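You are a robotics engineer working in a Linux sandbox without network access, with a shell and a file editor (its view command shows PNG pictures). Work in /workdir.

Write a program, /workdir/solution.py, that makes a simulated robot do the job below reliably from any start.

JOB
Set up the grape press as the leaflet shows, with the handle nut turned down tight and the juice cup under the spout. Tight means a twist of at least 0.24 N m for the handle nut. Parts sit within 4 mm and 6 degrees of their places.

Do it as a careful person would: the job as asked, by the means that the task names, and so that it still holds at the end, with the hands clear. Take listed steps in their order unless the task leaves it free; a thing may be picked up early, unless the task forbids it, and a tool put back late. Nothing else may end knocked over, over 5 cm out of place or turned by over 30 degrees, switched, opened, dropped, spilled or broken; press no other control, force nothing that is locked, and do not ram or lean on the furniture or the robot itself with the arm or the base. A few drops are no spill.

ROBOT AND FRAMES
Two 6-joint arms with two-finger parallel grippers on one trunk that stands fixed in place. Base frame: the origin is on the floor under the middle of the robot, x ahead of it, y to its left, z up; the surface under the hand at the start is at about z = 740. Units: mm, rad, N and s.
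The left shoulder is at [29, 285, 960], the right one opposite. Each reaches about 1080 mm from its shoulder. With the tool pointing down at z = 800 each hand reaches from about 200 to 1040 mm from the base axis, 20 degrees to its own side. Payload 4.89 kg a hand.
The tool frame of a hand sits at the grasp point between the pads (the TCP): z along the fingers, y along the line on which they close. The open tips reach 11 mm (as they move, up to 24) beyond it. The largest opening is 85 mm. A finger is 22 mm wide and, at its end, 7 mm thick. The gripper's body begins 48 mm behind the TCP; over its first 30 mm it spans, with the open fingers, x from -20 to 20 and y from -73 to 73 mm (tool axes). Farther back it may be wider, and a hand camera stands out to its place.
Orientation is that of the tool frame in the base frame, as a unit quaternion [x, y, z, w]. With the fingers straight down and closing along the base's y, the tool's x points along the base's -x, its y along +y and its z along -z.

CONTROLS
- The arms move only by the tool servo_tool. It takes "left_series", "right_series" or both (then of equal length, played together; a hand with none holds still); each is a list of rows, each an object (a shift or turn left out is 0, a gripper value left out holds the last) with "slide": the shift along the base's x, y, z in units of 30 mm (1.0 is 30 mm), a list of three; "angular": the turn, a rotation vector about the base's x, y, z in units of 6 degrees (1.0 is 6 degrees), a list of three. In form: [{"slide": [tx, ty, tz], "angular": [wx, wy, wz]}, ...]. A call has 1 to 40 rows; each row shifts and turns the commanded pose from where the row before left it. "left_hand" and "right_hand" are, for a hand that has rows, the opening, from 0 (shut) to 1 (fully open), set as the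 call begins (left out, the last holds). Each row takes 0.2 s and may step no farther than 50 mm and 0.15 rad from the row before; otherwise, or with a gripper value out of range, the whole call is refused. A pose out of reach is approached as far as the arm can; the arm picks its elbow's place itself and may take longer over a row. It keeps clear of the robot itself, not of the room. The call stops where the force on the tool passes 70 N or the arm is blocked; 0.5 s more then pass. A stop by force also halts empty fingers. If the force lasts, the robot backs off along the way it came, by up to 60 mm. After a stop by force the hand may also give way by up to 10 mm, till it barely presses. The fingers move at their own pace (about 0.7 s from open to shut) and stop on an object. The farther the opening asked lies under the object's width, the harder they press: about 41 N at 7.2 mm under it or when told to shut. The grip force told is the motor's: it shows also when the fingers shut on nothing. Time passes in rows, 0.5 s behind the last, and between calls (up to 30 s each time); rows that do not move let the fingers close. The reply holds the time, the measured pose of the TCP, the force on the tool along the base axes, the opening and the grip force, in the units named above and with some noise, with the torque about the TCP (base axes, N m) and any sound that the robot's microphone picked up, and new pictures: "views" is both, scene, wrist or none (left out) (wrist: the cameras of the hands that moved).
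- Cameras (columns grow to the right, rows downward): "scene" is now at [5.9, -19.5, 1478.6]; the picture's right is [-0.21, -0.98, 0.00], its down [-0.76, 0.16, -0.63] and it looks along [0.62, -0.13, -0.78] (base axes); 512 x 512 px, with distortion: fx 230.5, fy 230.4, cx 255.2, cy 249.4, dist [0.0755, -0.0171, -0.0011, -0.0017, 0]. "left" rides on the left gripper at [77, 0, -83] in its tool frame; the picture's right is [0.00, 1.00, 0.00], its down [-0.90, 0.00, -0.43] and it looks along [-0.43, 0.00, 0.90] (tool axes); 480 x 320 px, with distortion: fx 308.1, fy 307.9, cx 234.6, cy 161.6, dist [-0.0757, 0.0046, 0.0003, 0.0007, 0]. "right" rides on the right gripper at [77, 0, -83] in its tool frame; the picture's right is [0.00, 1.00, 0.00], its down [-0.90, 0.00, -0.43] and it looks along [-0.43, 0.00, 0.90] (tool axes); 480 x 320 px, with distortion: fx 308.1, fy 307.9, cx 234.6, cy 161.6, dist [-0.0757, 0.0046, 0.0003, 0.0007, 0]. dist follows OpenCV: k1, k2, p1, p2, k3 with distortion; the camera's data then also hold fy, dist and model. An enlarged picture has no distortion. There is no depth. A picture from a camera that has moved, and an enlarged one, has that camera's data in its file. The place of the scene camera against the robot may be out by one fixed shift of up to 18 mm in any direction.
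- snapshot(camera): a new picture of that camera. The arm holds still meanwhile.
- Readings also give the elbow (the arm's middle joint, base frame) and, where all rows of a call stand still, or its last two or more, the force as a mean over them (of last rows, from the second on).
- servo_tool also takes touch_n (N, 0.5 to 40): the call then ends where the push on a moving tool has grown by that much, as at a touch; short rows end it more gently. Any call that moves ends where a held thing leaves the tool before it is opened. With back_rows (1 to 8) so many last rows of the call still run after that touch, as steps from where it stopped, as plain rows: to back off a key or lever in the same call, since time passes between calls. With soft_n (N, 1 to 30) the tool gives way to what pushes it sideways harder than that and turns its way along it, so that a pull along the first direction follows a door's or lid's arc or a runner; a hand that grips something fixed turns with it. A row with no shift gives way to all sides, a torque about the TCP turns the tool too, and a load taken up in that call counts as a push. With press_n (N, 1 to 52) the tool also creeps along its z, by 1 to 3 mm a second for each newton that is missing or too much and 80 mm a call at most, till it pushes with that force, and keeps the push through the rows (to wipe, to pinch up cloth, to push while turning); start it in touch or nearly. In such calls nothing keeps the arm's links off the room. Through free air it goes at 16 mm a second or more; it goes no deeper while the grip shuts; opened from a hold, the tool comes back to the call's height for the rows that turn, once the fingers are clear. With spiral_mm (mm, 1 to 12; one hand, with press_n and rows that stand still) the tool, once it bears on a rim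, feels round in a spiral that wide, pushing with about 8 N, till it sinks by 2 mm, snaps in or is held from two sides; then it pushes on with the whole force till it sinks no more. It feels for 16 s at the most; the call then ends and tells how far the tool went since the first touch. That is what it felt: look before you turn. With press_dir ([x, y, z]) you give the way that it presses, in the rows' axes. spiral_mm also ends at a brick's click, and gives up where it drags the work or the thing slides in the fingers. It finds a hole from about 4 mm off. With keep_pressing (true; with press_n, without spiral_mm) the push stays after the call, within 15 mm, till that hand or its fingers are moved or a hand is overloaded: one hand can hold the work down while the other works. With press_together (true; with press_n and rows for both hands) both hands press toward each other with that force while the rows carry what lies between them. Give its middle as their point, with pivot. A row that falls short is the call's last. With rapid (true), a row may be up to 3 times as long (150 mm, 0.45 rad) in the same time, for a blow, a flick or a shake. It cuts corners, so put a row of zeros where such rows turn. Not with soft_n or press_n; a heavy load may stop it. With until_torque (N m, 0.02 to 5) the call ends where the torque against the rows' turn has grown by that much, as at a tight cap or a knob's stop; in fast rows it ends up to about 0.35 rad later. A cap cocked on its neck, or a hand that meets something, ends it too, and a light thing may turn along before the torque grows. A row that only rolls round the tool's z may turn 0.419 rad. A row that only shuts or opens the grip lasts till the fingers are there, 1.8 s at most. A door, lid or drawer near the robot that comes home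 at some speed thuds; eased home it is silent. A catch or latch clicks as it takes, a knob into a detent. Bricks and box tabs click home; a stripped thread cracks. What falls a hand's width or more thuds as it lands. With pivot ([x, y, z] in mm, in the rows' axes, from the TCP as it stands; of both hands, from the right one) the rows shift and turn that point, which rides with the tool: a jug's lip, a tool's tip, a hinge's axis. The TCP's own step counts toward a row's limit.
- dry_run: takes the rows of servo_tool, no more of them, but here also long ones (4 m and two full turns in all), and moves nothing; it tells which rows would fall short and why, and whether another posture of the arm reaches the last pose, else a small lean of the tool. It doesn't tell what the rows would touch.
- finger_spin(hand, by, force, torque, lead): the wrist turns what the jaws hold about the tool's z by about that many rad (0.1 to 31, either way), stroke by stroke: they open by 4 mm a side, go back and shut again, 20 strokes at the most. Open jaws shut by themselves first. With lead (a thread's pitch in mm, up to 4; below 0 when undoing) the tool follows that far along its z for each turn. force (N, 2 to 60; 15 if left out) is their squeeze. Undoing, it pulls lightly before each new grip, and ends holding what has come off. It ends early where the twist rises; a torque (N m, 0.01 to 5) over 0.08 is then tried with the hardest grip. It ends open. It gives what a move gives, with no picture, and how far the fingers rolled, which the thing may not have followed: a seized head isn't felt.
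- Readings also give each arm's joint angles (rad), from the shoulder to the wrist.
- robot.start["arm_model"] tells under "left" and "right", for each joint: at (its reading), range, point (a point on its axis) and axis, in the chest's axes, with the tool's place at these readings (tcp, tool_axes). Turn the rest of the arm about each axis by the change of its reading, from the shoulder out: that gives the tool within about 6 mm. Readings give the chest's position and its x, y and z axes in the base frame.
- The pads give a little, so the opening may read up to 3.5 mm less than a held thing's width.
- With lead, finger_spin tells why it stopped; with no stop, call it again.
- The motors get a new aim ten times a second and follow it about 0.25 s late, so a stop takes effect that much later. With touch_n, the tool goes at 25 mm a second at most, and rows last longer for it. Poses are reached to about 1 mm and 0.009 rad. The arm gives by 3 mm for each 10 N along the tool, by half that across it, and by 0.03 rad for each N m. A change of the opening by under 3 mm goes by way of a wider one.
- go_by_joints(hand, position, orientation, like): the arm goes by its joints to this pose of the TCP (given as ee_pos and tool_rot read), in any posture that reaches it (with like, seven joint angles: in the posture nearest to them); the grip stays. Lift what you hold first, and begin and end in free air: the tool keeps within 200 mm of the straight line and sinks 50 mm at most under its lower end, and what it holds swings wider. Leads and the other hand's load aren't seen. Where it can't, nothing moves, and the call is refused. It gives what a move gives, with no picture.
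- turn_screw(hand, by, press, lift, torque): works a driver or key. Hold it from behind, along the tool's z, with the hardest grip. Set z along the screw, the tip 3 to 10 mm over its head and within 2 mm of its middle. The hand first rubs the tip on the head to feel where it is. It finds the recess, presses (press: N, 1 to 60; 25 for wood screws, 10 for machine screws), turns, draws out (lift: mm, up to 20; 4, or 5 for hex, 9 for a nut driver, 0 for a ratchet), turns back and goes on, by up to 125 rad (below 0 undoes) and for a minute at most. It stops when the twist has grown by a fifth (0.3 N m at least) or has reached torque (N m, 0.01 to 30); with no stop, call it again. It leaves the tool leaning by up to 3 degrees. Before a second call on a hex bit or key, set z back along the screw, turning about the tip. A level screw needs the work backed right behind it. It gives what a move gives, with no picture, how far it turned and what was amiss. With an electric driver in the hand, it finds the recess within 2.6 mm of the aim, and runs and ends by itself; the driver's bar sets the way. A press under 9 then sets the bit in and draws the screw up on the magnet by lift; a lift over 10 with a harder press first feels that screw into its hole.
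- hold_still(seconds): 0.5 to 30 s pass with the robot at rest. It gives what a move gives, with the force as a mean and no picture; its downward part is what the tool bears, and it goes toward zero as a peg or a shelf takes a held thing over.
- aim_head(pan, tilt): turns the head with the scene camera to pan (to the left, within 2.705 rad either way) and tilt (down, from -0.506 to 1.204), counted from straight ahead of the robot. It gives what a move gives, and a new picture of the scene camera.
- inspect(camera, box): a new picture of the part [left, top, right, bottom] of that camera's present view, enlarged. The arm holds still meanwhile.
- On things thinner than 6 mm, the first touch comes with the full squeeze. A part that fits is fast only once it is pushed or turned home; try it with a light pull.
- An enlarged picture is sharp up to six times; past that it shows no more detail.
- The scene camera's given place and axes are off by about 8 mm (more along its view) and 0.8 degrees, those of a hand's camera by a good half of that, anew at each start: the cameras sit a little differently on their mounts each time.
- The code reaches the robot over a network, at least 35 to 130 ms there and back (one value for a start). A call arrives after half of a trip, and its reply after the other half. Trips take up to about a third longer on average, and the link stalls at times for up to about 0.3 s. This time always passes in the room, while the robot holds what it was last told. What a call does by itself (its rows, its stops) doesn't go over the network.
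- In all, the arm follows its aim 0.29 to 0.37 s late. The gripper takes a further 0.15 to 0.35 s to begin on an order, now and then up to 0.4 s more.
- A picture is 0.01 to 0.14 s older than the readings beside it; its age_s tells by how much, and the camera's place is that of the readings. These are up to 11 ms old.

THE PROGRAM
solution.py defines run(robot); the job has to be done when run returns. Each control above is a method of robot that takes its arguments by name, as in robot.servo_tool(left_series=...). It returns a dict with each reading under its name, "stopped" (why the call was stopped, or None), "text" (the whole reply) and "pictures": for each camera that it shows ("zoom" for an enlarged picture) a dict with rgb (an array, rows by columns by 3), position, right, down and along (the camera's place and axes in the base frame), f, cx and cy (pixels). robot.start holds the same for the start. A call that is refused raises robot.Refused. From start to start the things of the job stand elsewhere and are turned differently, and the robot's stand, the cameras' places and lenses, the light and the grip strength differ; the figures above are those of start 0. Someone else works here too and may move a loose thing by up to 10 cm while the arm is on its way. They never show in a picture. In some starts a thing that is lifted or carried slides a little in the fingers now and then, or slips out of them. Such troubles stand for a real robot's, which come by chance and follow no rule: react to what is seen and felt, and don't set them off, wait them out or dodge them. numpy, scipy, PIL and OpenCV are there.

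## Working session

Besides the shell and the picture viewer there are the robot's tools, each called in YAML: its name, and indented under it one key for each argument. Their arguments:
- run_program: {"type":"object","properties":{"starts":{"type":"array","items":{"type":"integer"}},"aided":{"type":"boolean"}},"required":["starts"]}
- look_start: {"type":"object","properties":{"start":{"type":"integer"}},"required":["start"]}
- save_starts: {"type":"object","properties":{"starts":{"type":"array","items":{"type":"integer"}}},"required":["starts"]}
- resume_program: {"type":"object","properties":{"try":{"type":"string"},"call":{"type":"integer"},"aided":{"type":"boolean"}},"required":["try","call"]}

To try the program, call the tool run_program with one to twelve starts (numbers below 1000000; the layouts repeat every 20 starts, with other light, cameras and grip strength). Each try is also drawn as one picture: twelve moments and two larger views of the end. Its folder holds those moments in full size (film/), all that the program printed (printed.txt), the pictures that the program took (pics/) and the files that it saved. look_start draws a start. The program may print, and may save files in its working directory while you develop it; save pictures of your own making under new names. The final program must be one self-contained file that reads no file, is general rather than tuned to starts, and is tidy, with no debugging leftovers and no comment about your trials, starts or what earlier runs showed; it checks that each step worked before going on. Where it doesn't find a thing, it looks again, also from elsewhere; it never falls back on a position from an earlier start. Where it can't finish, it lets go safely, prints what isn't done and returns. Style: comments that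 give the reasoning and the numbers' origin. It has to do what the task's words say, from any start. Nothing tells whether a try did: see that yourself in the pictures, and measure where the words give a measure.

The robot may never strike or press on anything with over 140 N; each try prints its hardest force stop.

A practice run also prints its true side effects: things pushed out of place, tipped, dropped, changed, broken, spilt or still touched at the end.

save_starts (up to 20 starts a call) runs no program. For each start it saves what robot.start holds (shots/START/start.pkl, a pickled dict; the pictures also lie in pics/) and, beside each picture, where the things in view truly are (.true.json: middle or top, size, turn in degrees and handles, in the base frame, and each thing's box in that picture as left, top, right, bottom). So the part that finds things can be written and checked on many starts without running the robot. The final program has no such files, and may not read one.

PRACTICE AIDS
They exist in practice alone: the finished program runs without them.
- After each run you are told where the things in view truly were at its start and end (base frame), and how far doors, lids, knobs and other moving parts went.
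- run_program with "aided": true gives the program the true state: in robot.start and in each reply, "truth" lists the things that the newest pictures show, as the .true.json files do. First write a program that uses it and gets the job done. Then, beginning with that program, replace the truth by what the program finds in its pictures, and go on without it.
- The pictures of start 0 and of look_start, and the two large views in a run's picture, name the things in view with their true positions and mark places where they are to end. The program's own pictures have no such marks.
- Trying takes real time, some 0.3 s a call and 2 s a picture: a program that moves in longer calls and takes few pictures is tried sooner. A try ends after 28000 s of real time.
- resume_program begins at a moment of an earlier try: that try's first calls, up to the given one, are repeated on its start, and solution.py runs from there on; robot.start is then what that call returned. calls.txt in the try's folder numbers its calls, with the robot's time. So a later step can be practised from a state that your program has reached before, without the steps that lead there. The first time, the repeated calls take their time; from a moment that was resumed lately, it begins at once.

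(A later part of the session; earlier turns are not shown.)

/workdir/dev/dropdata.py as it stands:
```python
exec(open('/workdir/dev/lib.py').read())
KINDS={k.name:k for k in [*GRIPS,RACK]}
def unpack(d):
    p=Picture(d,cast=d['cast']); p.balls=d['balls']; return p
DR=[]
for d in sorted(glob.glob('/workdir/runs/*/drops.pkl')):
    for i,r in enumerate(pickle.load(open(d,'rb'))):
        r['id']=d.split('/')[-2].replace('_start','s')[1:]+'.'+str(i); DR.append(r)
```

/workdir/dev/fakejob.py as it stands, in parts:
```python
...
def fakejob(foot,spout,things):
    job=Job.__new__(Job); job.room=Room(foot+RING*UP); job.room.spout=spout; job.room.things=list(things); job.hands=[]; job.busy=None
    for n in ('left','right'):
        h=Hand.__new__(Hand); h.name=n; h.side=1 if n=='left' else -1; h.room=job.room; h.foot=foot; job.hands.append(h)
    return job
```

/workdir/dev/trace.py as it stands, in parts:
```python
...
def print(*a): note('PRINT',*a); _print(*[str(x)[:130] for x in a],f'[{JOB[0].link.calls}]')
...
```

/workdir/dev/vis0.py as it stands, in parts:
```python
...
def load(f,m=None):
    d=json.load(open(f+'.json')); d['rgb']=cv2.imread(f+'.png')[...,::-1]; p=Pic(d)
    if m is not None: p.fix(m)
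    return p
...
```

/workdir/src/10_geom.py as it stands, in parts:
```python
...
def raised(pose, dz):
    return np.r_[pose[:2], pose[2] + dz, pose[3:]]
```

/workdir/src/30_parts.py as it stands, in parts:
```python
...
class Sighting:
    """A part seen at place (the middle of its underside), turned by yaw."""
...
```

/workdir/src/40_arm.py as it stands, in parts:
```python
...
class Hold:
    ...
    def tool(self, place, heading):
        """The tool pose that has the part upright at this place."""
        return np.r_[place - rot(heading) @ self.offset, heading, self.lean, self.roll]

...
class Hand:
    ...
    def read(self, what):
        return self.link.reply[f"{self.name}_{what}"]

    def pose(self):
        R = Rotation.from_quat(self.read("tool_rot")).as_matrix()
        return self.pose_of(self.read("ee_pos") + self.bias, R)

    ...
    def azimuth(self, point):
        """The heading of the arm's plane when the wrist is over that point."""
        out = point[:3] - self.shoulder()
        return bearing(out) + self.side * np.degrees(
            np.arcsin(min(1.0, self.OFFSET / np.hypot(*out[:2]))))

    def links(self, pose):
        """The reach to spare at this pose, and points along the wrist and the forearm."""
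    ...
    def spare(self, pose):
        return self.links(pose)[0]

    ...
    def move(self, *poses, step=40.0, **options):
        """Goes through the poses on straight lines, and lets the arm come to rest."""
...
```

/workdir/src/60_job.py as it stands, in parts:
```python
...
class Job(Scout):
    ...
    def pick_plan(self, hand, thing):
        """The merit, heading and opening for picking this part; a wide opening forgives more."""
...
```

```bash
cd /workdir && cat dev/trace.py dev/sabotage.py dev/tr.sh; cat src/35_room.py src/10_geom.py
```

```text
import pickle, traceback, time
LOG=[]; OUT=open('trace.txt','w'); JOB=[None]
def fmt(a):
    if isinstance(a,(float,np.floating)): return f'{a:.2f}'
    if isinstance(a,(list,np.ndarray)):
        try: return str(np.round(np.array(a,float),1 if np.abs(np.array(a,float)).max()>1 else 2))
        except Exception: return str(a)
    return str(a)
def note(*a,**k):
    link=JOB[0].link
    t=f"[{link.calls} t{link.reply['clock']:.0f}] "+' '.join(fmt(x) for x in a)
    OUT.write(t+'\n'); OUT.flush()
    if 'pic' in k:
        p=k.pop('pic'); k['balls']=p.balls; k['pic']=dict(rgb=p.rgb.astype(np.uint8),position=p.p,right=p.R[:,0],down=p.R[:,1],along=p.R[:,2],f=p.f[0],fy=p.f[1],cx=p.c[0],cy=p.c[1],dist=p.dist)
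    LOG.append((t,k))
def terr(k,place,R):
    T=[t for t in JOB[0].link.truth if t['name']==k.name]
    return min((np.array(t['centre'])-place-R[:,2]*k.height/2 for t in T),key=np.linalg.norm) if T else None
_locate=locate_held; FITS=[]
def locate_held(pic,*a):
    o=_locate(pic,*a); FITS.append((pic,o))
    return o
_check=Job.check_hold
def check_hold(self,hand):
    FITS.clear(); pose=hand.pose(); h0=hand.hold; place,R=h0.part(pose); q=_check(self,hand); kind=h0.kind
    pic,o=next(f for f in FITS if f[1][2]==q)
    note('hold',hand.name[0],kind.name,'shift',R.T@(o[0]-place),'turn',Rotation.from_matrix(R.T@o[1]).as_rotvec(degrees=True),'q',q,'ADOPT' if hand.hold is not h0 else '','truth',terr(kind,*o[:2]),pic=pic,kind=kind.name,place=o[0],R=o[1],place0=place,R0=R,q=q,pivot=pose[:3])
    return q
Job.check_hold=check_hold
_lower=Job.lower
def lower(self,hand,seat,heading):
    c=self.link.calls; h=_lower(self,hand,seat,heading); note('lowered',seat.kind.name,h,'calls',self.link.calls-c,hand.read('ft_force'),hand.read('grasp_force')); return h
Job.lower=lower
_sight=Job.sight
def sight(self,hand,kind,offset,*a):
    s=_sight(self,hand,kind,offset,*a); note('sight',kind.name,s and s.place-hand.foot-offset,s and s.quality); return s
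Job.sight=sight
_mp=Scout.measure_press
def measure_press(self,hand,near):
    r=_mp(self,hand,near); note('cal',hand.name,hand.mount,r); return r
Scout.measure_press=measure_press
_refine=refine
def refine(pic,kind,place,yaw,reach=3.0):
    o=_refine(pic,kind,place,yaw,reach); c=sys._getframe(1).f_code.co_name
    if c!='find' and not (c=='grasp' and reach>2):
        note(c,kind.name,'shift',o.place-place,'yaw',o.yaw-yaw if kind.period else 0,'q',o.quality,'truth',terr(kind,o.place,np.eye(3)),pic=pic,kind=kind.name,place=o.place,R=rot(o.yaw),q=o.quality)
    return o
_find=find
def find(top,kind,level,count=3):
    o=_find(top,kind,level,count)
    if o and o[0].quality>0.4 or top.cell<1.5: note('find',top.cell,kind.name,' '.join(f'{s.quality:.2f}@{s.place[0]:.0f},{s.place[1]:.0f}' for s in o),**(dict(pic=top.pic,kind=kind.name,place=o[0].place,R=rot(o[0].yaw)) if o and top.cell<1.5 else {}))
    return o
_fl=find_lying
def find_lying(pics,kind,near,table,others):
    o=_fl(pics,kind,near,table,others); T=[t for t in JOB[0].link.truth if t['name']==kind.name]
    mid=o[1]+o[2][:,2]*kind.height/2; t=min(T,key=lambda t:np.linalg.norm(t['centre']-mid)) if T else None
    for i,p in enumerate(pics): note('lying' if i==0 else 'lyin+',kind.name,'q',o[0],'mid',mid,'tilt',tilt(o[2]),'truth',t and (t['centre']-mid),t and t.get('tilt'),pic=p,kind=kind.name,place=o[1],R=o[2],q=o[0])
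    return o
_shut=Job.shut
def shut(self,hand,grip,place,R,opening):
    odd=grip is not GRIPS[grip.kind]
    if odd: note('pinch',hand.name,grip.kind.name,'lean',grip.lean,'spin',grip.spin,'pose',hand.pose(),pic=hand.look(),kind=grip.kind.name,place=place,R=R)
    _shut(self,hand,grip,place,R,opening)
    if odd: note('width',hand.read('width'))
Job.shut=shut
_rel=Job.release
def release(self,hand,*a):
    if sys._getframe(1).f_code.co_name=='set_down':
        place,R=hand.hold.part(hand.pose()); note('setdown',hand.hold.kind.name,'pose',hand.pose(),'part',place-self.origin.place,'tilt',tilt(R),pic=hand.look(),kind=hand.hold.kind.name,place=place,R=R)
    _rel(self,hand,*a)
Job.release=release
import sys
_call=Link.call
Link.calls=0; Link.truth=[]
def call(self,control,**a):
    r=_call(self,control,**a); self.calls+=1
    if r.get('truth'): self.truth=r['truth']['things'] if isinstance(r['truth'],dict) else r['truth']
    if 'heard' in r.get('text',''): note('SOUND',[l for l in r['text'].splitlines() if 'heard' in l])
    if r.get('stopped') or 'spiral_mm' in a:
        h=JOB[0].busy; s=str(r.get('stopped'))
        note('TOUCH' if 'changed by as much' in s else 'STOP '+s[:150],{k:v for k,v in a.items() if 'series' not in k and k!='press_dir'},h and h.hold and h.hold.part(h.pose())[0]-h.foot,h and h.read('ft_force'),h and h.read('width'))
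    return r
Link.call=call
_print=print
def print(*a): note('PRINT',*a); _print(*[str(x)[:130] for x in a],f'[{JOB[0].link.calls}]')
_run=run; _init=Job.__init__
def init(self,robot): JOB[0]=self; _init(self,robot)
Job.__init__=init
def run(robot):
    np.set_printoptions(precision=2,suppress=True,linewidth=200)
    try: _run(robot); note('cpu',time.process_time(),'foot',JOB[0].room.foot,'spout',JOB[0].room.spout)
    except Exception as e: note(traceback.format_exc()); print('CRASH',repr(e)[:300])
    pickle.dump(LOG,open('log.pkl','wb'))

ORDER=[NUT,STAVE,PLATE,SPACER,STRAINER,STAVE]
def work(job):
    job.find_press(); job.survey([STRAINER, PLATE, RACK, HOOP, SPACER, SPACER, WASHER, NUT, CUP]); job.find_staves()
    rng=np.random.default_rng(int(abs(job.room.foot[0]*1000)))
    for n,kind in enumerate(ORDER):
        seat=socket(18) if kind is STAVE else Seat(CUP,CUP_R*way(job.room.spout),0,60,[job.room.spout+180]) if kind is CUP else on_spindle(kind,{NUT:THREAD,WASHER:WASHER_SEAT}.get(kind,150))
        state=[0]
        def put(hand,seat):
            if state[0]:
                job.set_down(hand); job.missing.clear()
                if job.origin not in job.loose: job.add(job.origin)
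                return _print('OK',kind.name,job.link.calls)
            state[0]=1; hold=hand.hold; foot=hand.foot; o=job.origin.place; u=unit((o-foot)*(1,1,0)); hd=hand.pose()[3]
            if kind in (SPACER,PLATE,CUP,NUT):
                for a in rng.permutation([-130,-100,-70,-40,40,70,100,130]):
                    g=hold.tool(o+25*UP,hand.azimuth(o)+a); g[4]-=90 if kind is not NUT else 0; g[2]=foot[2]+(78 if kind is PLATE else 45 if kind is not NUT else 150)
                    if kind is NUT: g[5]=55
                    try: hand.travel(g); break
                    except Trouble: pass
                if kind is not NUT: hand.shift(-40*UP,step=4,touch_n=4)
            else:
                if kind in (HOOP,STRAINER): g=hold.tool(foot+(94+rng.uniform(0.1,0.5)*kind.radius)*u+125*UP,hand.azimuth(foot))
                elif kind is STAVE: g=hold.tool(o-rng.uniform(10,60)*u+130*UP-(50*way(hd) if n<3 else 0),hd)
                else: g=hold.tool(o+(120+60*rng.random())*UP-20*u,hd); g[4]+=rng.uniform(10,40)
                hand.travel(g)
            hand.hold=None; hand.grip(hold.width+25); hand.shift(40*UP); hand.hold=hold; hand.grip(0)
        try: job.install(seat,put)
        except Trouble as e:
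            print('FAILED',kind.name,e); job.missing.clear()
            if job.busy.hold: job.set_down(job.busy); job.missing.clear()
Job.work=work
#!/bin/bash
# tr.sh run [from-pattern]
f=$(ls -d /workdir/runs/$1*|tail -1)/trace.txt
sed -e 's/stopped in row \([0-9]*\) ([a-z]* hand): the force on the tool changed by as much as was asked; the commanded pose now lies on the row.s line, as far along as the tool got/TOUCH\1/' $f | cut -c1-${W:-260}
# ---------------------------------------------------------------- the room

def tip_reach(opening):
    """How far the finger tips stand beyond the TCP: they swing on links 57 mm long."""
    return np.sqrt(57.1 ** 2 - (opening / 2 - 4.9) ** 2) - 33


def gripper_balls(opening):
    """Balls (x, y, z, radius) in the tool frame that fill the gripper and its camera."""
    half, tip = opening / 2, tip_reach(opening)
    swing = np.radians(41.2) - np.arcsin((half - 4.9) / 57.1)
    heel, joint = (half + 8, tip - 43), (half + 25.8, tip - 50)
    elbow = (30.6 + 31.8 * np.cos(swing - 0.13), -83 + 31.8 * np.sin(swing - 0.13))
    balls = [(10, half + y, tip - z, 1) for y in (1, 6) for z in (1, 12, 24, 36)]
    for a, b, x, radius in ((heel, joint, 5, 6.5), (joint, elbow, 7.5, 6.5), (heel, (12.7, -76.6), 14, 6)):
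        balls += [(x, y, z, radius) for y, z in np.linspace(a, b, 4)]
    balls += [(10, 8, -59, 11), (10, 22, -59, 11), (15, 22, -82, 16)]
    balls = np.vstack([np.array(balls) * (sx, sy, 1, 1) for sx in (1, -1) for sy in (1, -1)])
    body = [(0, 0, z, 41) for z in (-115, -145, -175, -205)]
    cable_box = [(-53, y, z, 3) for y in (-14, -5, 5, 14) for z in (-86, -115)]
    return np.vstack([balls, body, cable_box, [(84, 0, -97, 19), (58, 0, -110, 14)]])


def solid(place, radius, bottom, top, bore=0.0, yaw=0.0, half=(0.0, 0.0)):
    """An upright box of these half sizes, widened by radius; heights count from place."""
    return [*place[:2], np.radians(yaw), *half, radius, bore, place[2] + bottom, place[2] + top]


def gaps(points, solids):
    """How far each point is from the nearest of the solids."""
    x, y, yaw, half_x, half_y, radius, bore, bottom, top = np.reshape(solids, (-1, 9)).T
    dx, dy, z = points[..., :1] - x, points[..., 1:2] - y, points[..., 2:3]
    along, across = dx * np.cos(yaw) + dy * np.sin(yaw), dy * np.cos(yaw) - dx * np.sin(yaw)
    out = np.hypot(np.maximum(np.abs(along) - half_x, 0), np.maximum(np.abs(across) - half_y, 0))
    beside, over = np.maximum(out - radius, bore - out), np.maximum(z - top, bottom - z)
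    return np.hypot(np.maximum(beside, 0), np.maximum(over, 0)).min(-1, initial=np.inf)


class Room:
    """Where the press and the parts stand, and what has been fitted so far."""

    def __init__(self, ring):
        self.foot = np.r_[ring[:2], ring[2] - RING]     # the table under the spindle
        self.spout = 180.0                              # its bearing from the spindle
        self.things = []                                # every standing part that no hand holds

    def press(self):
        """The solids of the pan, its floor, the spindle, the spout and the three legs."""
        foot, spout = self.foot, self.spout
        return [solid(foot, PAN_R + 2, 45, RING, RING_IN), solid(foot, RING_IN, 45, FLOOR),
                solid(foot, 6, FLOOR, TIP),
                solid(foot + 105 * way(spout), 6, 52, 68, 0, spout, (16, 0)),
                *(solid(foot + 100 * way(spout + a), 19, 0, 60) for a in (60, 180, 300))]

    def solids(self, without=()):
        return np.array(self.press() + [one for thing in self.things if thing not in without
                                        for one in thing.solids()])

    def clearance(self, balls, solids):
        """The least gap between the balls and the solids, the table and the leaflet."""
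        high = balls[:, 2] - self.foot[2]
        # The leaflet's foot is 180 to 200 mm behind the spindle, and it leans back by over 1 in 5.
        leaflet = 165 + 0.2 * high + (balls[:, :3] - self.foot) @ way(self.spout)
        return float((np.min([gaps(balls, solids), high, leaflet], 0) - balls[:, 3]).min())

    def stray_patches(self, pic, kind, target):
        """The middles of patches of the kind's colour and size that nothing known accounts for."""
        top, z = Map(pic, target, 330, 4.0), self.foot[2] + 25
        patch = top.level(pic.colour(kind.colour), z)[0] > 0.5
        alike = [one for thing in self.things for one in thing.solids()
                 if thing.kind.colour == kind.colour and thing.kind is not RACK]
        points = np.c_[top.xy[patch], np.full(patch.sum(), z)]
        rays = points + np.arange(-25, 220, 8)[:, None, None] * (pic.p - points) / (pic.p[2] - z)
        patch[patch] = gaps(rays, alike + self.press() * (kind.colour == "red")).min(0) > 4
        count, labels = cv2.connectedComponents(patch.astype(np.uint8))
        # A smaller patch is a fringe or a print; a larger one is the floor or furniture.
        return [np.r_[top.xy[labels == i].mean(0), z] for i in range(1, count)
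                if 250 < (labels == i).sum() * top.cell ** 2 < 10 * kind.size ** 2]
"""Sets up the grape press in the leaflet's order.

Order: strainer, pressing plate, ten staves, hoop, two spacers, washer, handle nut, cup.
Lengths are mm and angles degrees. A tool pose is (x, y, z, heading, lean, roll): with all
angles 0 the fingers point down and close along y, and a lean swings them toward the heading.
The sizes of the parts and of the gripper were triangulated from hand camera pictures.
"""
from contextlib import suppress
from itertools import product

import cv2
import numpy as np
from scipy.optimize import least_squares
from scipy.spatial.transform import Rotation

TABLE = 740.0                           # the task's figure; the press's fit refines it
FLOOR, RING, TIP = 60.0, 80.0, 240.0    # pan floor, socket ring and spindle tip over the table
SOCKET_R, RING_IN, RING_OUT, PAN_R = 59.0, 49.8, 71.0, 94.0
SPOUT_R = 123.0                         # the spout's mouth from the spindle
STAVE_W, STAVE_T, STAVE_L = 25.6, 9.6, 110.0
RACK_FLOOR, RACK_TOP = 6.0, 22.0
RACK_SLOTS = [(x, y) for x in (-80, -40, 0, 40, 80) for y in (-26, 26)]

CAMERA = np.array([77.0, 0.0, -83.0])   # nominal place of a hand camera in the tool frame
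CAMERA_TILT = 25.5                      # it looks this much toward the fingers
DOWN = np.diag([-1.0, 1.0, -1.0])
UP = np.array([0.0, 0.0, 1.0])


class Trouble(Exception):
    """A step did not work; the text says what was seen or felt."""


class Lost(Trouble):
    """A part cannot be had back as things stand."""


def rot(yaw=0.0, lean=0.0, roll=0.0):
    return Rotation.from_euler("ZYX", [yaw, -lean, roll], degrees=True).as_matrix()


def axes(pose):
    return rot(*pose[3:]) @ DOWN


def angles(R):
    yaw, pitch, roll = Rotation.from_matrix(R @ DOWN).as_euler("ZYX", degrees=True)
    return np.array([yaw, -pitch, roll])


def way(yaw):
    """The level unit vector with this heading."""
    return np.array([np.cos(np.radians(yaw)), np.sin(np.radians(yaw)), 0.0])


def bearing(v):
    return float(np.degrees(np.arctan2(v[1], v[0])))


def wrap(angle, period=360.0):
    return (angle + period / 2) % period - period / 2


def unit(v):
    return v / np.linalg.norm(v, axis=-1, keepdims=True)


def apart(a, b):
    """Level distance."""
    return float(np.hypot(a[0] - b[0], a[1] - b[1]))


def tilt(R):
    """How far these axes' z is from upright."""
    return float(np.degrees(np.arccos(min(1.0, R[2, 2]))))


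def raised(pose, dz):
    return np.r_[pose[:2], pose[2] + dz, pose[3:]]
```

```bash
cd /workdir && W=230 dev/tr.sh 027_start15 | grep -n -i "plate" | head -40; ls runs/027_start15; sed -n 296,330p runs/027_start15/calls.txt | cut -c1-260
```

```text
5:[34 t52] find 1.50 pressing plate 0.94@477,-335 0.26@579,-520 0.25@526,-453
100:[283 t1173] grasp pressing plate shift [ 0. -0.  0.] yaw 0 q 0.82 truth [-1.3  0.1  0.3]
103:[294 t1202] PRINT pressing plate: the fingers have closed on less than they held
104:[299 t1213] find 1.50 pressing plate 0.87@463,-396 0.28@631,-537 0.26@588,-538
105:[305 t1223] lying pressing plate q 0.96 mid [ 463.  -396.7  771.2] tilt 0.03 truth [ 1.   0.7 -0.2] 0
106:[305 t1223] lyin+ pressing plate q 0.96 mid [ 463.  -396.7  771.2] tilt 0.03 truth [ 1.   0.7 -0.2] 0
107:[305 t1223] lyin+ pressing plate q 0.96 mid [ 463.  -396.7  771.2] tilt 0.03 truth [ 1.   0.7 -0.2] 0
108:[307 t1240] grasp pressing plate shift [0. 0. 0.] yaw 0 q 0.94 truth [ 0.68  0.37 -0.34]
109:[316 t1251] PRINT pressing plate: the fingers shut to 0 mm, not to 26 mm
110:[319 t1256] find 1.50 pressing plate 0.85@463,-396 0.30@631,-536 0.26@579,-518
111:[325 t1266] lying pressing plate q 0.94 mid [ 463.1 -396.4  771.3] tilt 0.03 truth [ 0.91  0.36 -0.29] 0
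112:[325 t1266] lyin+ pressing plate q 0.94 mid [ 463.1 -396.4  771.3] tilt 0.03 truth [ 0.91  0.36 -0.29] 0
113:[325 t1266] lyin+ pressing plate q 0.94 mid [ 463.1 -396.4  771.3] tilt 0.03 truth [ 0.91  0.36 -0.29] 0
114:[327 t1280] grasp pressing plate shift [0. 0. 0.] yaw 0 q 0.94 truth [ 0.71  0.11 -0.34]
115:[336 t1292] PRINT pressing plate: the fingers shut to 0 mm, not to 26 mm
116:[339 t1297] find 1.50 pressing plate 0.87@463,-396 0.28@543,-486 0.27@631,-537
117:[345 t1307] lying pressing plate q 0.94 mid [ 463.3 -396.4  771.1] tilt 0.06 truth [ 0.73  0.42 -0.13] 0
118:[345 t1307] lyin+ pressing plate q 0.94 mid [ 463.3 -396.4  771.1] tilt 0.06 truth [ 0.73  0.42 -0.13] 0
119:[345 t1307] lyin+ pressing plate q 0.94 mid [ 463.3 -396.4  771.1] tilt 0.06 truth [ 0.73  0.42 -0.13] 0
120:[347 t1321] grasp pressing plate shift [-0.  0.  0.] yaw 0 q 0.95 truth [ 0.4   0.42 -0.34]
121:[356 t1333] PRINT pressing plate: the fingers shut to 0 mm, not to 26 mm
122:[359 t1338] find 1.50 pressing plate 0.87@463,-396 0.32@630,-536
123:[365 t1348] lying pressing plate q 0.95 mid [ 463.6 -396.4  771.1] tilt 0.04 truth [ 0.37  0.43 -0.09] 0
124:[365 t1348] lyin+ pressing plate q 0.95 mid [ 463.6 -396.4  771.1] tilt 0.04 truth [ 0.37  0.43 -0.09] 0
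125:[365 t1348] lyin+ pressing plate q 0.95 mid [ 463.6 -396.4  771.1] tilt 0.04 truth [ 0.37  0.43 -0.09] 0
126:[367 t1365] grasp pressing plate shift [ 0.01 -0.    0.  ] yaw 0 q 0.92 truth [ 0.43  0.49 -0.34]
127:[376 t1376] PRINT pressing plate: the fingers shut to 0 mm, not to 26 mm
128:[379 t1381] find 1.50 pressing plate 0.87@463,-396 0.28@587,-536 0.27@633,-537
129:[385 t1392] lying pressing plate q 0.94 mid [ 463.3 -396.5  770.9] tilt 0.06 truth [0.67 0.45 0.07] 0
130:[385 t1392] lyin+ pressing plate q 0.94 mid [ 463.3 -396.5  770.9] tilt 0.06 truth [0.67 0.45 0.07] 0
131:[385 t1392] lyin+ pressing plate q 0.94 mid [ 463.3 -396.5  770.9] tilt 0.06 truth [0.67 0.45 0.07] 0
132:[387 t1408] grasp pressing plate shift [-0.01 -0.    0.  ] yaw 0 q 0.91 truth [ 0.5   0.5  -0.34]
133:[396 t1419] PRINT pressing plate: the fingers shut to 0 mm, not to 26 mm
134:[399 t1424] find 1.50 pressing plate 0.87@463,-396 0.29@631,-536 0.24@587,-536
135:[405 t1434] lying pressing plate q 0.94 mid [ 463.5 -396.6  771. ] tilt 0.01 truth [ 0.53  0.57 -0.01] 0
136:[405 t1434] lyin+ pressing plate q 0.94 mid [ 463.5 -396.6  771. ] tilt 0.01 truth [ 0.53  0.57 -0.01] 0
137:[405 t1434] lyin+ pressing plate q 0.94 mid [ 463.5 -396.6  771. ] tilt 0.01 truth [ 0.53  0.57 -0.01] 0
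138:[407 t1450] grasp pressing plate shift [ 0. -0.  0.] yaw 0 q 0.92 truth [ 0.54  0.36 -0.34]
139:[416 t1462] PRINT pressing plate: the fingers shut to 0 mm, not to 26 mm
140:[419 t1466] find 1.50 pressing plate 0.87@463,-396 0.29@632,-537 0.27@542,-486
calls.txt
film
film.png
log.pkl
pics
printed.txt
solution.py
trace.txt
296 1205.6 s servo_tool
297 1210.8 s servo_tool
298 1212.6 s servo_tool
299 1212.7 s snapshot
300 1214.8 s servo_tool
301 1215.0 s inspect
302 1218.2 s servo_tool
303 1218.3 s inspect
304 1223.1 s servo_tool
305 1223.2 s inspect
306 1239.8 s servo_tool
307 1239.9 s inspect
308 1240.9 s servo_tool
309 1241.8 s servo_tool
310 1242.8 s servo_tool
311 1243.8 s servo_tool
312 1244.7 s servo_tool
313 1245.7 s servo_tool
314 1246.6 s servo_tool
315 1249.0 s servo_tool
316 1251.1 s servo_tool
317 1253.3 s servo_tool
318 1256.0 s servo_tool
319 1256.1 s snapshot
320 1258.2 s servo_tool
321 1258.3 s inspect
322 1261.6 s servo_tool
323 1261.7 s inspect
324 1266.5 s servo_tool
325 1266.6 s inspect
326 1280.4 s servo_tool
327 1280.5 s inspect
328 1281.5 s servo_tool
329 1282.4 s servo_tool
330 1283.4 s servo_tool
```

```bash
cd /workdir && cat solution.py | tail -40; cat runs/029_start15/printed.txt | cut -c1-250 | head -40
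```

```text
def run(robot):
    def show(r): print(r['clock'],r['stopped'],r['right_ee_pos'],r['right_joint angles'],'|',[l for l in r['text'].splitlines() if not l.startswith(('left_','right_','clock','chest','head'))])
    rows=[{"slide":[14.2/30,-8.9/30,-11.6/30]}]*3+[{"slide":[0,0,0]}]*2
    print(robot.dry_run(right_series=rows+[{"slide":[0,0,-55/30]}])['text'][:400])
    show(robot.servo_tool(right_series=rows))
    show(robot.servo_tool(right_series=[{"slide":[0,0,-5/30]}]*11,touch_n=6))
every row is in reach
1241.7 None [455.3, -391.6, 847.9] [-0.147, 0.225, 0.0, 2.717, 3.529, 1.772, 0.295] | ["right joints allow a turn about the tool's z of: [2.618, -3.316]", 'stops so far: 1']
1244.7 None [454.6, -393.2, 794.0] [-0.154, 0.536, 0.0, 2.724, 3.848, 1.766, 0.29] | ["right joints allow a turn about the tool's z of: [2.618, -3.316]", 'stops so far: 1']
```

```bash
cd /workdir && grep " cal " runs/027_start15/trace.txt | cut -c1-200; grep "cpu" runs/027_start15/trace.txt; cat > tmp/probe.py <<'EOF'

def run(robot):
    np.set_printoptions(precision=1,suppress=True,linewidth=200)
    class R: pass
    r=R(); r.Refused=robot.Refused
    for n in ('servo_tool','snapshot','inspect','aim_head'): setattr(r,n,getattr(robot,n))
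    a=robot.snapshot(camera='left'); b=robot.snapshot(camera='right')
    st=dict(robot.servo_tool(right_series=[{"slide":[0,0,0]}])); st['pictures']={'left':a['pictures']['left'],'right':b['pictures']['right']}; r.start=st
    job=Job(r); hand=job.hands[1]
    _c=job.link.call
    def call(control,**a):
        o=_c(control,**a)
        if control=='servo_tool': print(len(a['right_series']),np.round(a['right_series'][0]['slide'],2),np.round(a['right_series'][0]['angular'],2),o['clock'],o['stopped'],hand.pose(),o['right_joint angles'],[l for l in o['text'].splitlines() if not l.startswith(('left','right','clock','chest','head','stops'))])
        return o
    job.link.call=call
    print(hand.pose())
    goal=GRIPS[PLATE].tool(np.array([463,-396.7,740.3]),-32)
    print(goal)
    hand.move(raised(goal,55),step=20); hand.move(goal,step=5,touch_n=6)
EOF
cat src/*.py tmp/probe.py > solution.py
```

```text
[16 t26] cal left [-0.2 -6.2 -5.   0.3  0.1 -0.1] [630.3 -89.8 820.   -0.1]
[30 t49] cal right [ 3.1 -0.7  1.3  0.2  0.4  0.8] [629.3 -89.6 820.6   0.1]
[798 t2721] cpu 2030.94 foot [629.8 -89.7 740.3] spout 180.00
```

resume_program:
  try: "027_start15"
  call: 307

```text
start 15: the program ran to its end; ended at 1246 s after 5 calls; force stops 0; side effects: gp nut on the floor; picture: runs/030_start15/film.png
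truly, at the start (base frame, mm): strainer disc middle [453.0, 158.0, 752.0], turned 91.0 degrees; pressing plate middle [477.0, -335.0, 771.0], turned 104.0 degrees; oak spacer middle [430.0, 53.0, 755.0], turned 103.0 degrees; oak spacer middle [510.0, 50.0, 755.0], turned 100.0 degrees; thrust washer middle [423.0, -116.0, 744.0], turned -75.0 degrees; oak stave middle [568.0, 173.0, 801.0], turned -173.0 degrees; oak stave middle [607.0, 178.0, 801.0], turned -173.0 degrees; oak stave middle [647.0, 183.0, 801.0], turned -173.0 degrees; oak stave middle [687.0, 188.0, 801.0], turned -173.0 degrees; oak stave middle [726.0, 193.0, 801.0], turned -173.0 degrees; oak stave middle [574.0, 121.0, 801.0], turned -173.0 degrees; oak stave middle [614.0, 126.0, 801.0], turned -173.0 degrees; oak stave middle [654.0, 131.0, 801.0], turned -173.0 degrees; oak stave middle [693.0, 136.0, 801.0], turned -173.0 degrees; oak stave middle [733.0, 141.0, 801.0], turned -173.0 degrees; basket hoop middle [679.0, -301.0, 751.0], turned 74.0 degrees
truly, at the end (base frame, mm): strainer disc middle [453.0, 158.0, 752.0], turned 91.0 degrees; pressing plate middle [464.0, -396.0, 771.0], turned -118.0 degrees; oak spacer middle [430.0, 53.0, 755.0], turned 103.0 degrees; oak spacer middle [510.0, 50.0, 755.0], turned 100.0 degrees; thrust washer middle [423.0, -116.0, 744.0], turned -75.0 degrees; oak stave middle [567.0, 174.0, 801.0], turned -172.0 degrees; oak stave middle [608.0, 178.0, 801.0], turned -173.0 degrees; oak stave middle [647.0, 183.0, 801.0], turned -173.0 degrees; oak stave middle [687.0, 188.0, 801.0], turned -173.0 degrees; oak stave middle [727.0, 193.0, 801.0], turned -173.0 degrees; oak stave middle [574.0, 122.0, 801.0], turned -173.0 degrees; oak stave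 middle [614.0, 127.0, 801.0], turned -173.0 degrees; oak stave middle [654.0, 132.0, 801.0], turned -173.0 degrees; oak stave middle [693.0, 137.0, 801.0], turned -173.0 degrees; oak stave middle [733.0, 142.0, 801.0], turned -173.0 degrees; basket hoop middle [679.0, -301.0, 751.0], turned 74.0 degrees
[ 411.9 -364.9  884.4  -28.7   35.3    0.2]
[ 455.4 -391.9  794.3  -32.    41.     0. ]
6 [ 0.4 -0.2 -0.3] [-0.1 -0.2 -0.1] 1243.0 None [ 454.8 -391.6  847.9  -31.7   40.9    0.1] [-0.089, 0.344, 0.0, 2.728, 3.732, 1.869, 0.361] []
13 [ 0.  -0.  -0.2] [-0. -0. -0.] 1246.3 None [ 455.7 -393.2  794.8  -32.4   40.8    0. ] [-0.089, 0.648, 0.0, 2.712, 4.016, 1.874, 0.37] []
```

```bash
cd /workdir && cat dev/fakejob.py dev/lib.py | head -60; python -c "
import pickle
s=pickle.load(open('shots/0/start.pkl','rb'))
for j in s['arm_model']['right']['joints'] if isinstance(s['arm_model']['right'],dict) and 'joints' in s['arm_model']['right'] else [s['arm_model']['right']]: print(j)
"
```

```text
exec(open('/workdir/dev/dropdata.py').read())
def fakejob(foot,spout,things):
    job=Job.__new__(Job); job.room=Room(foot+RING*UP); job.room.spout=spout; job.room.things=list(things); job.hands=[]; job.busy=None
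    for n in ('left','right'):
        h=Hand.__new__(Hand); h.name=n; h.side=1 if n=='left' else -1; h.room=job.room; h.foot=foot; job.hands.append(h)
    return job
import glob,sys,pickle,json,os
sys.path.insert(0,'/workdir/dev')
for _f in sorted(glob.glob('/workdir/src/*.py')): exec(compile(open(_f).read(),_f,'exec'),globals())
np.set_printoptions(precision=2,suppress=True,linewidth=220)
def draw(pic,Ps,s=1.5,cols=((0,255,0),(255,0,255),(0,255,255),(255,255,0))):
    im=cv2.resize(np.ascontiguousarray(pic.rgb[...,::-1]).astype(np.uint8),None,fx=s,fy=s,interpolation=cv2.INTER_CUBIC)
    for k,P in enumerate(Ps):
        if isinstance(P,Outline): P=P.points
        for u,v in (pic.project(P)+0.5)*s-0.5:
            if 0<=u<im.shape[1]-1 and 0<=v<im.shape[0]-1: im[int(round(v)),int(round(u))]=cols[k%len(cols)]
    return im[::-1,::-1].copy() if im.shape[0]!=im.shape[1] else im
def grid(ims,cols,out='/workdir/tmp/a.png'):
    h=max(i.shape[0] for i in ims); w=max(i.shape[1] for i in ims); o=[]
    for i in ims:
        c=np.zeros((h,w,3),np.uint8); c[:i.shape[0],:i.shape[1]]=i; o.append(c)
    while len(o)%cols: o.append(np.zeros_like(o[0]))
    cv2.imwrite(out,np.vstack([np.hstack(o[i:i+cols]) for i in range(0,len(o),cols)]))
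def loadpic(f,m=np.zeros(6)):
    f=f[:-4] if f.endswith('.png') else f
    d=json.load(open(f+'.json')); d['rgb']=cv2.imread(f+'.png')[...,::-1]; return Picture(d,m)
def truth(s):
    T={}
    for c in ['scene','left','right']:
        for t in json.load(open(f'/workdir/shots/{s%20}/pics/000_{c}.true.json'))['things']: T[(t['name'],tuple(t['centre']))]=t
    return list(T.values())
def surveys():
    for d in sorted(glob.glob('/workdir/runs/00[89]_start*')):
        s=int(d.split('start')[1]); log=pickle.load(open(d+'/log.pkl','rb')); pics=[]
        for h in ('left','right'):
            g=log[h]; m=g['mount']
            if s in (5,8,10):
                ps=[Picture(x) for x in g['cal']]; near=np.r_[log['left']['ring'][:2],820]; rs=[find_ring(p,near,20) for p in ps]
                m=calibrate(ps,rs)[0]
            pics+=[Picture(x,m) for x in g['survey']]
        yield s,log['left']['ring'],pics
{'at': [0.02723, 0.02548, 0.0, 1.77552, 1.80118, 1.5708, 0.02723], 'range': [[-2.96706, 2.96706], [-1.65806, 1.95477], [0.0, 0.0], [0.03491, 2.86234], [-1.15192, 4.76475], [-2.96706, 2.96706], [-3.05433, 3.05433]], 'point': [[60.0, -420.0, 0.0], [56.2, -282.1, 0.0], [56.2, -282.1, 0.0], [70.6, -412.7, 424.9], [452.2, -402.3, 335.4], [448.7, -275.3, 335.4], [548.7, -272.6, 235.4]], 'axis': [[0.0, 0.0, 1.0], [-0.0273, 0.9996, 0.0], [0.0, 0.0, 0.0], [-0.0273, 0.9996, 0.0], [0.0273, -0.9996, 0.0], [-0.9996, -0.0273, 0.0], [0.0, 0.0, -1.0]], 'slides': [False, False, False, False, False, False, False], 'tcp': [548.7, -272.6, 93.3], 'tool_axes': [[-1.0, -0.0001, 0.0], [-0.0001, 1.0, 0.0], [0.0, 0.0, -1.0]]}
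```

```bash
cd /workdir && cat > tmp/t1.py <<'EOF'
exec(open('dev/fakejob.py').read())
job=fakejob(np.array([629.8,-89.7,740.3]),180,[])
h=job.hands[1]
def elbow(pose):
    span=817-h.spare(pose); return np.pi-np.arccos((425**2+392**2-span**2)/(2*425*392)),span
print(elbow(np.array([411.9,-364.9,884.4,-28.7,35.3,0.2])), elbow(np.array([454.8,-391.6,847.9,-31.7,40.9,0.1])))
th=Sighting(PLATE,np.array([463,-396.7,740.3]),0)
print(job.pick_plan(h,th), h.azimuth(th.place))
for hd in range(-60,61,10):
    g=GRIPS[PLATE]; back=(PLATE.radius+5)*way(hd)
    p=g.tool(th.place+70*UP-back,hd); print(hd,p,elbow(p),elbow(g.tool(th.place,hd)), h.links(p)[1][[0,1,3]].round().tolist())
EOF
python tmp/t1.py; grep -n "^30[5-9]\|^31[0-6]" runs/027_start15/calls.txt >/dev/null; ls runs/027_start15/pics | head -3; ls runs/027_start15/pics | wc -l
```

```text
(np.float64(2.7632517879526937), np.float64(157.01374408467882)) (np.float64(2.7216554880463386), np.float64(173.31828707873558))
000_left.json
000_left.png
000_right.json
534Traceback (most recent call last):
  File "/workdir/tmp/t1.py", line 8, in <module>
    print(job.pick_plan(h,th), h.azimuth(th.place))
          ~~~~~~~~~~~~~^^^^^^
  File "/workdir/src/60_job.py", line 110, in pick_plan
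    bad = [heading for part, heading in self.shunned if part is thing and not period]
                                        ^^^^^^^^^^^^
AttributeError: 'Job' object has no attribute 'shunned'
```

```bash
cd /workdir && sed -i 's/job.busy=None/job.busy=None; job.shunned=[]/' dev/fakejob.py && python tmp/t1.py
```

```text
(np.float64(2.7632517879526937), np.float64(157.01374408467882)) (np.float64(2.7216554880463386), np.float64(173.31828707873558))
(np.float64(44.668559082086816), np.float64(-20.000000000000078), np.int64(52)) -15.028386231302271
-60 [ 432.5  -343.87  864.3   -60.     41.      0.  ] (np.float64(2.52268434610471), np.float64(250.78577951989496)) (np.float64(2.5415587970180225), np.float64(243.50265503056448)) [[353.0, -206.0, 1047.0], [259.0, -233.0, 1026.0], [293.0, -355.0, 1026.0]]
-50 [ 423.79 -349.97  864.3   -50.     41.      0.  ] (np.float64(2.623973976701699), np.float64(211.51410499416806)) (np.float64(2.604552271733381), np.float64(219.07694367812132)) [[322.0, -228.0, 1047.0], [231.0, -250.0, 1010.0], [260.0, -373.0, 1010.0]]
-40 [ 416.27 -357.49  864.3   -40.     41.      0.  ] (np.float64(2.7194232245441183), np.float64(174.1930881986966)) (np.float64(2.6622578437671702), np.float64(196.57061773361693)) [[295.0, -255.0, 1047.0], [209.0, -269.0, 997.0], [228.0, -394.0, 997.0]]
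-30 [ 410.17 -366.2   864.3   -30.     41.      0.  ] (np.float64(2.8098063481317754), np.float64(138.78423319273634)) (np.float64(2.715656751989457), np.float64(175.66902462757753)) [[273.0, -287.0, 1047.0], [192.0, -289.0, 987.0], [196.0, -416.0, 987.0]]
-20 [ 405.68 -375.84  864.3   -20.     41.      0.  ] (np.float64(2.895215926914431), np.float64(105.59742588526501)) (np.float64(2.7641713318243033), np.float64(156.6533495425963)) [[256.0, -322.0, 1047.0], [181.0, -310.0, 982.0], [162.0, -436.0, 982.0]]
-10 [ 402.93 -386.11  864.3   -10.     41.      0.  ] (np.float64(2.971119770950784), np.float64(76.93405951793238)) (np.float64(2.8056428893504397), np.float64(140.41249769494038)) [[247.0, -359.0, 1047.0], [176.0, -330.0, 982.0], [128.0, -448.0, 982.0]]
0 [ 402.  -396.7  864.3    0.    41.     0. ] (np.float64(3.0187078058697865), np.float64(60.01341534082883)) (np.float64(2.8367460195739245), np.float64(128.26477964264586)) [[243.0, -397.0, 1047.0], [177.0, -348.0, 990.0], [102.0, -451.0, 990.0]]
10 [ 402.93 -407.29  864.3    10.     41.      0.  ] (np.float64(3.005290987488038), np.float64(64.64773770367503)) (np.float64(2.8529011674434654), np.float64(121.9743407355013)) [[247.0, -435.0, 1047.0], [185.0, -368.0, 1004.0], [92.0, -455.0, 1004.0]]
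20 [ 405.68 -417.56  864.3    20.     41.      0.  ] (np.float64(2.941296764153342), np.float64(88.03645517100801)) (np.float64(2.847970180990916), np.float64(123.89262043546728)) [[256.0, -472.0, 1047.0], [199.0, -394.0, 1023.0], [97.0, -469.0, 1023.0]]
30 [ 410.17 -427.2   864.3    30.     41.      0.  ] (np.float64(2.8531660843022366), np.float64(121.87132812946777)) (np.float64(2.8167983054012877), np.float64(136.0511101802922)) [[273.0, -507.0, 1047.0], [216.0, -424.0, 1040.0], [112.0, -496.0, 1040.0]]
40 [ 416.27 -435.91  864.3    40.     41.      0.  ] (np.float64(2.751941309651293), np.float64(161.44705839153437)) (np.float64(2.7600832205530383), np.float64(158.25564047846683)) [[295.0, -538.0, 1047.0], [238.0, -456.0, 1055.0], [134.0, -527.0, 1055.0]]
50 [ 423.79 -443.43  864.3    50.     41.      0.  ] (np.float64(2.6435555572292966), np.float64(203.87616503835193)) (np.float64(2.6843407708041185), np.float64(187.9332982622127)) [[322.0, -565.0, 1047.0], [264.0, -486.0, 1068.0], [161.0, -560.0, 1068.0]]
60 [ 432.5  -449.53  864.3    60.     41.      0.  ] (np.float64(2.532054072017811), np.float64(247.17247872707344)) (np.float64(2.597425955538413), np.float64(221.84847002576635)) [[353.0, -587.0, 1047.0], [294.0, -512.0, 1078.0], [194.0, -591.0, 1078.0]]
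```

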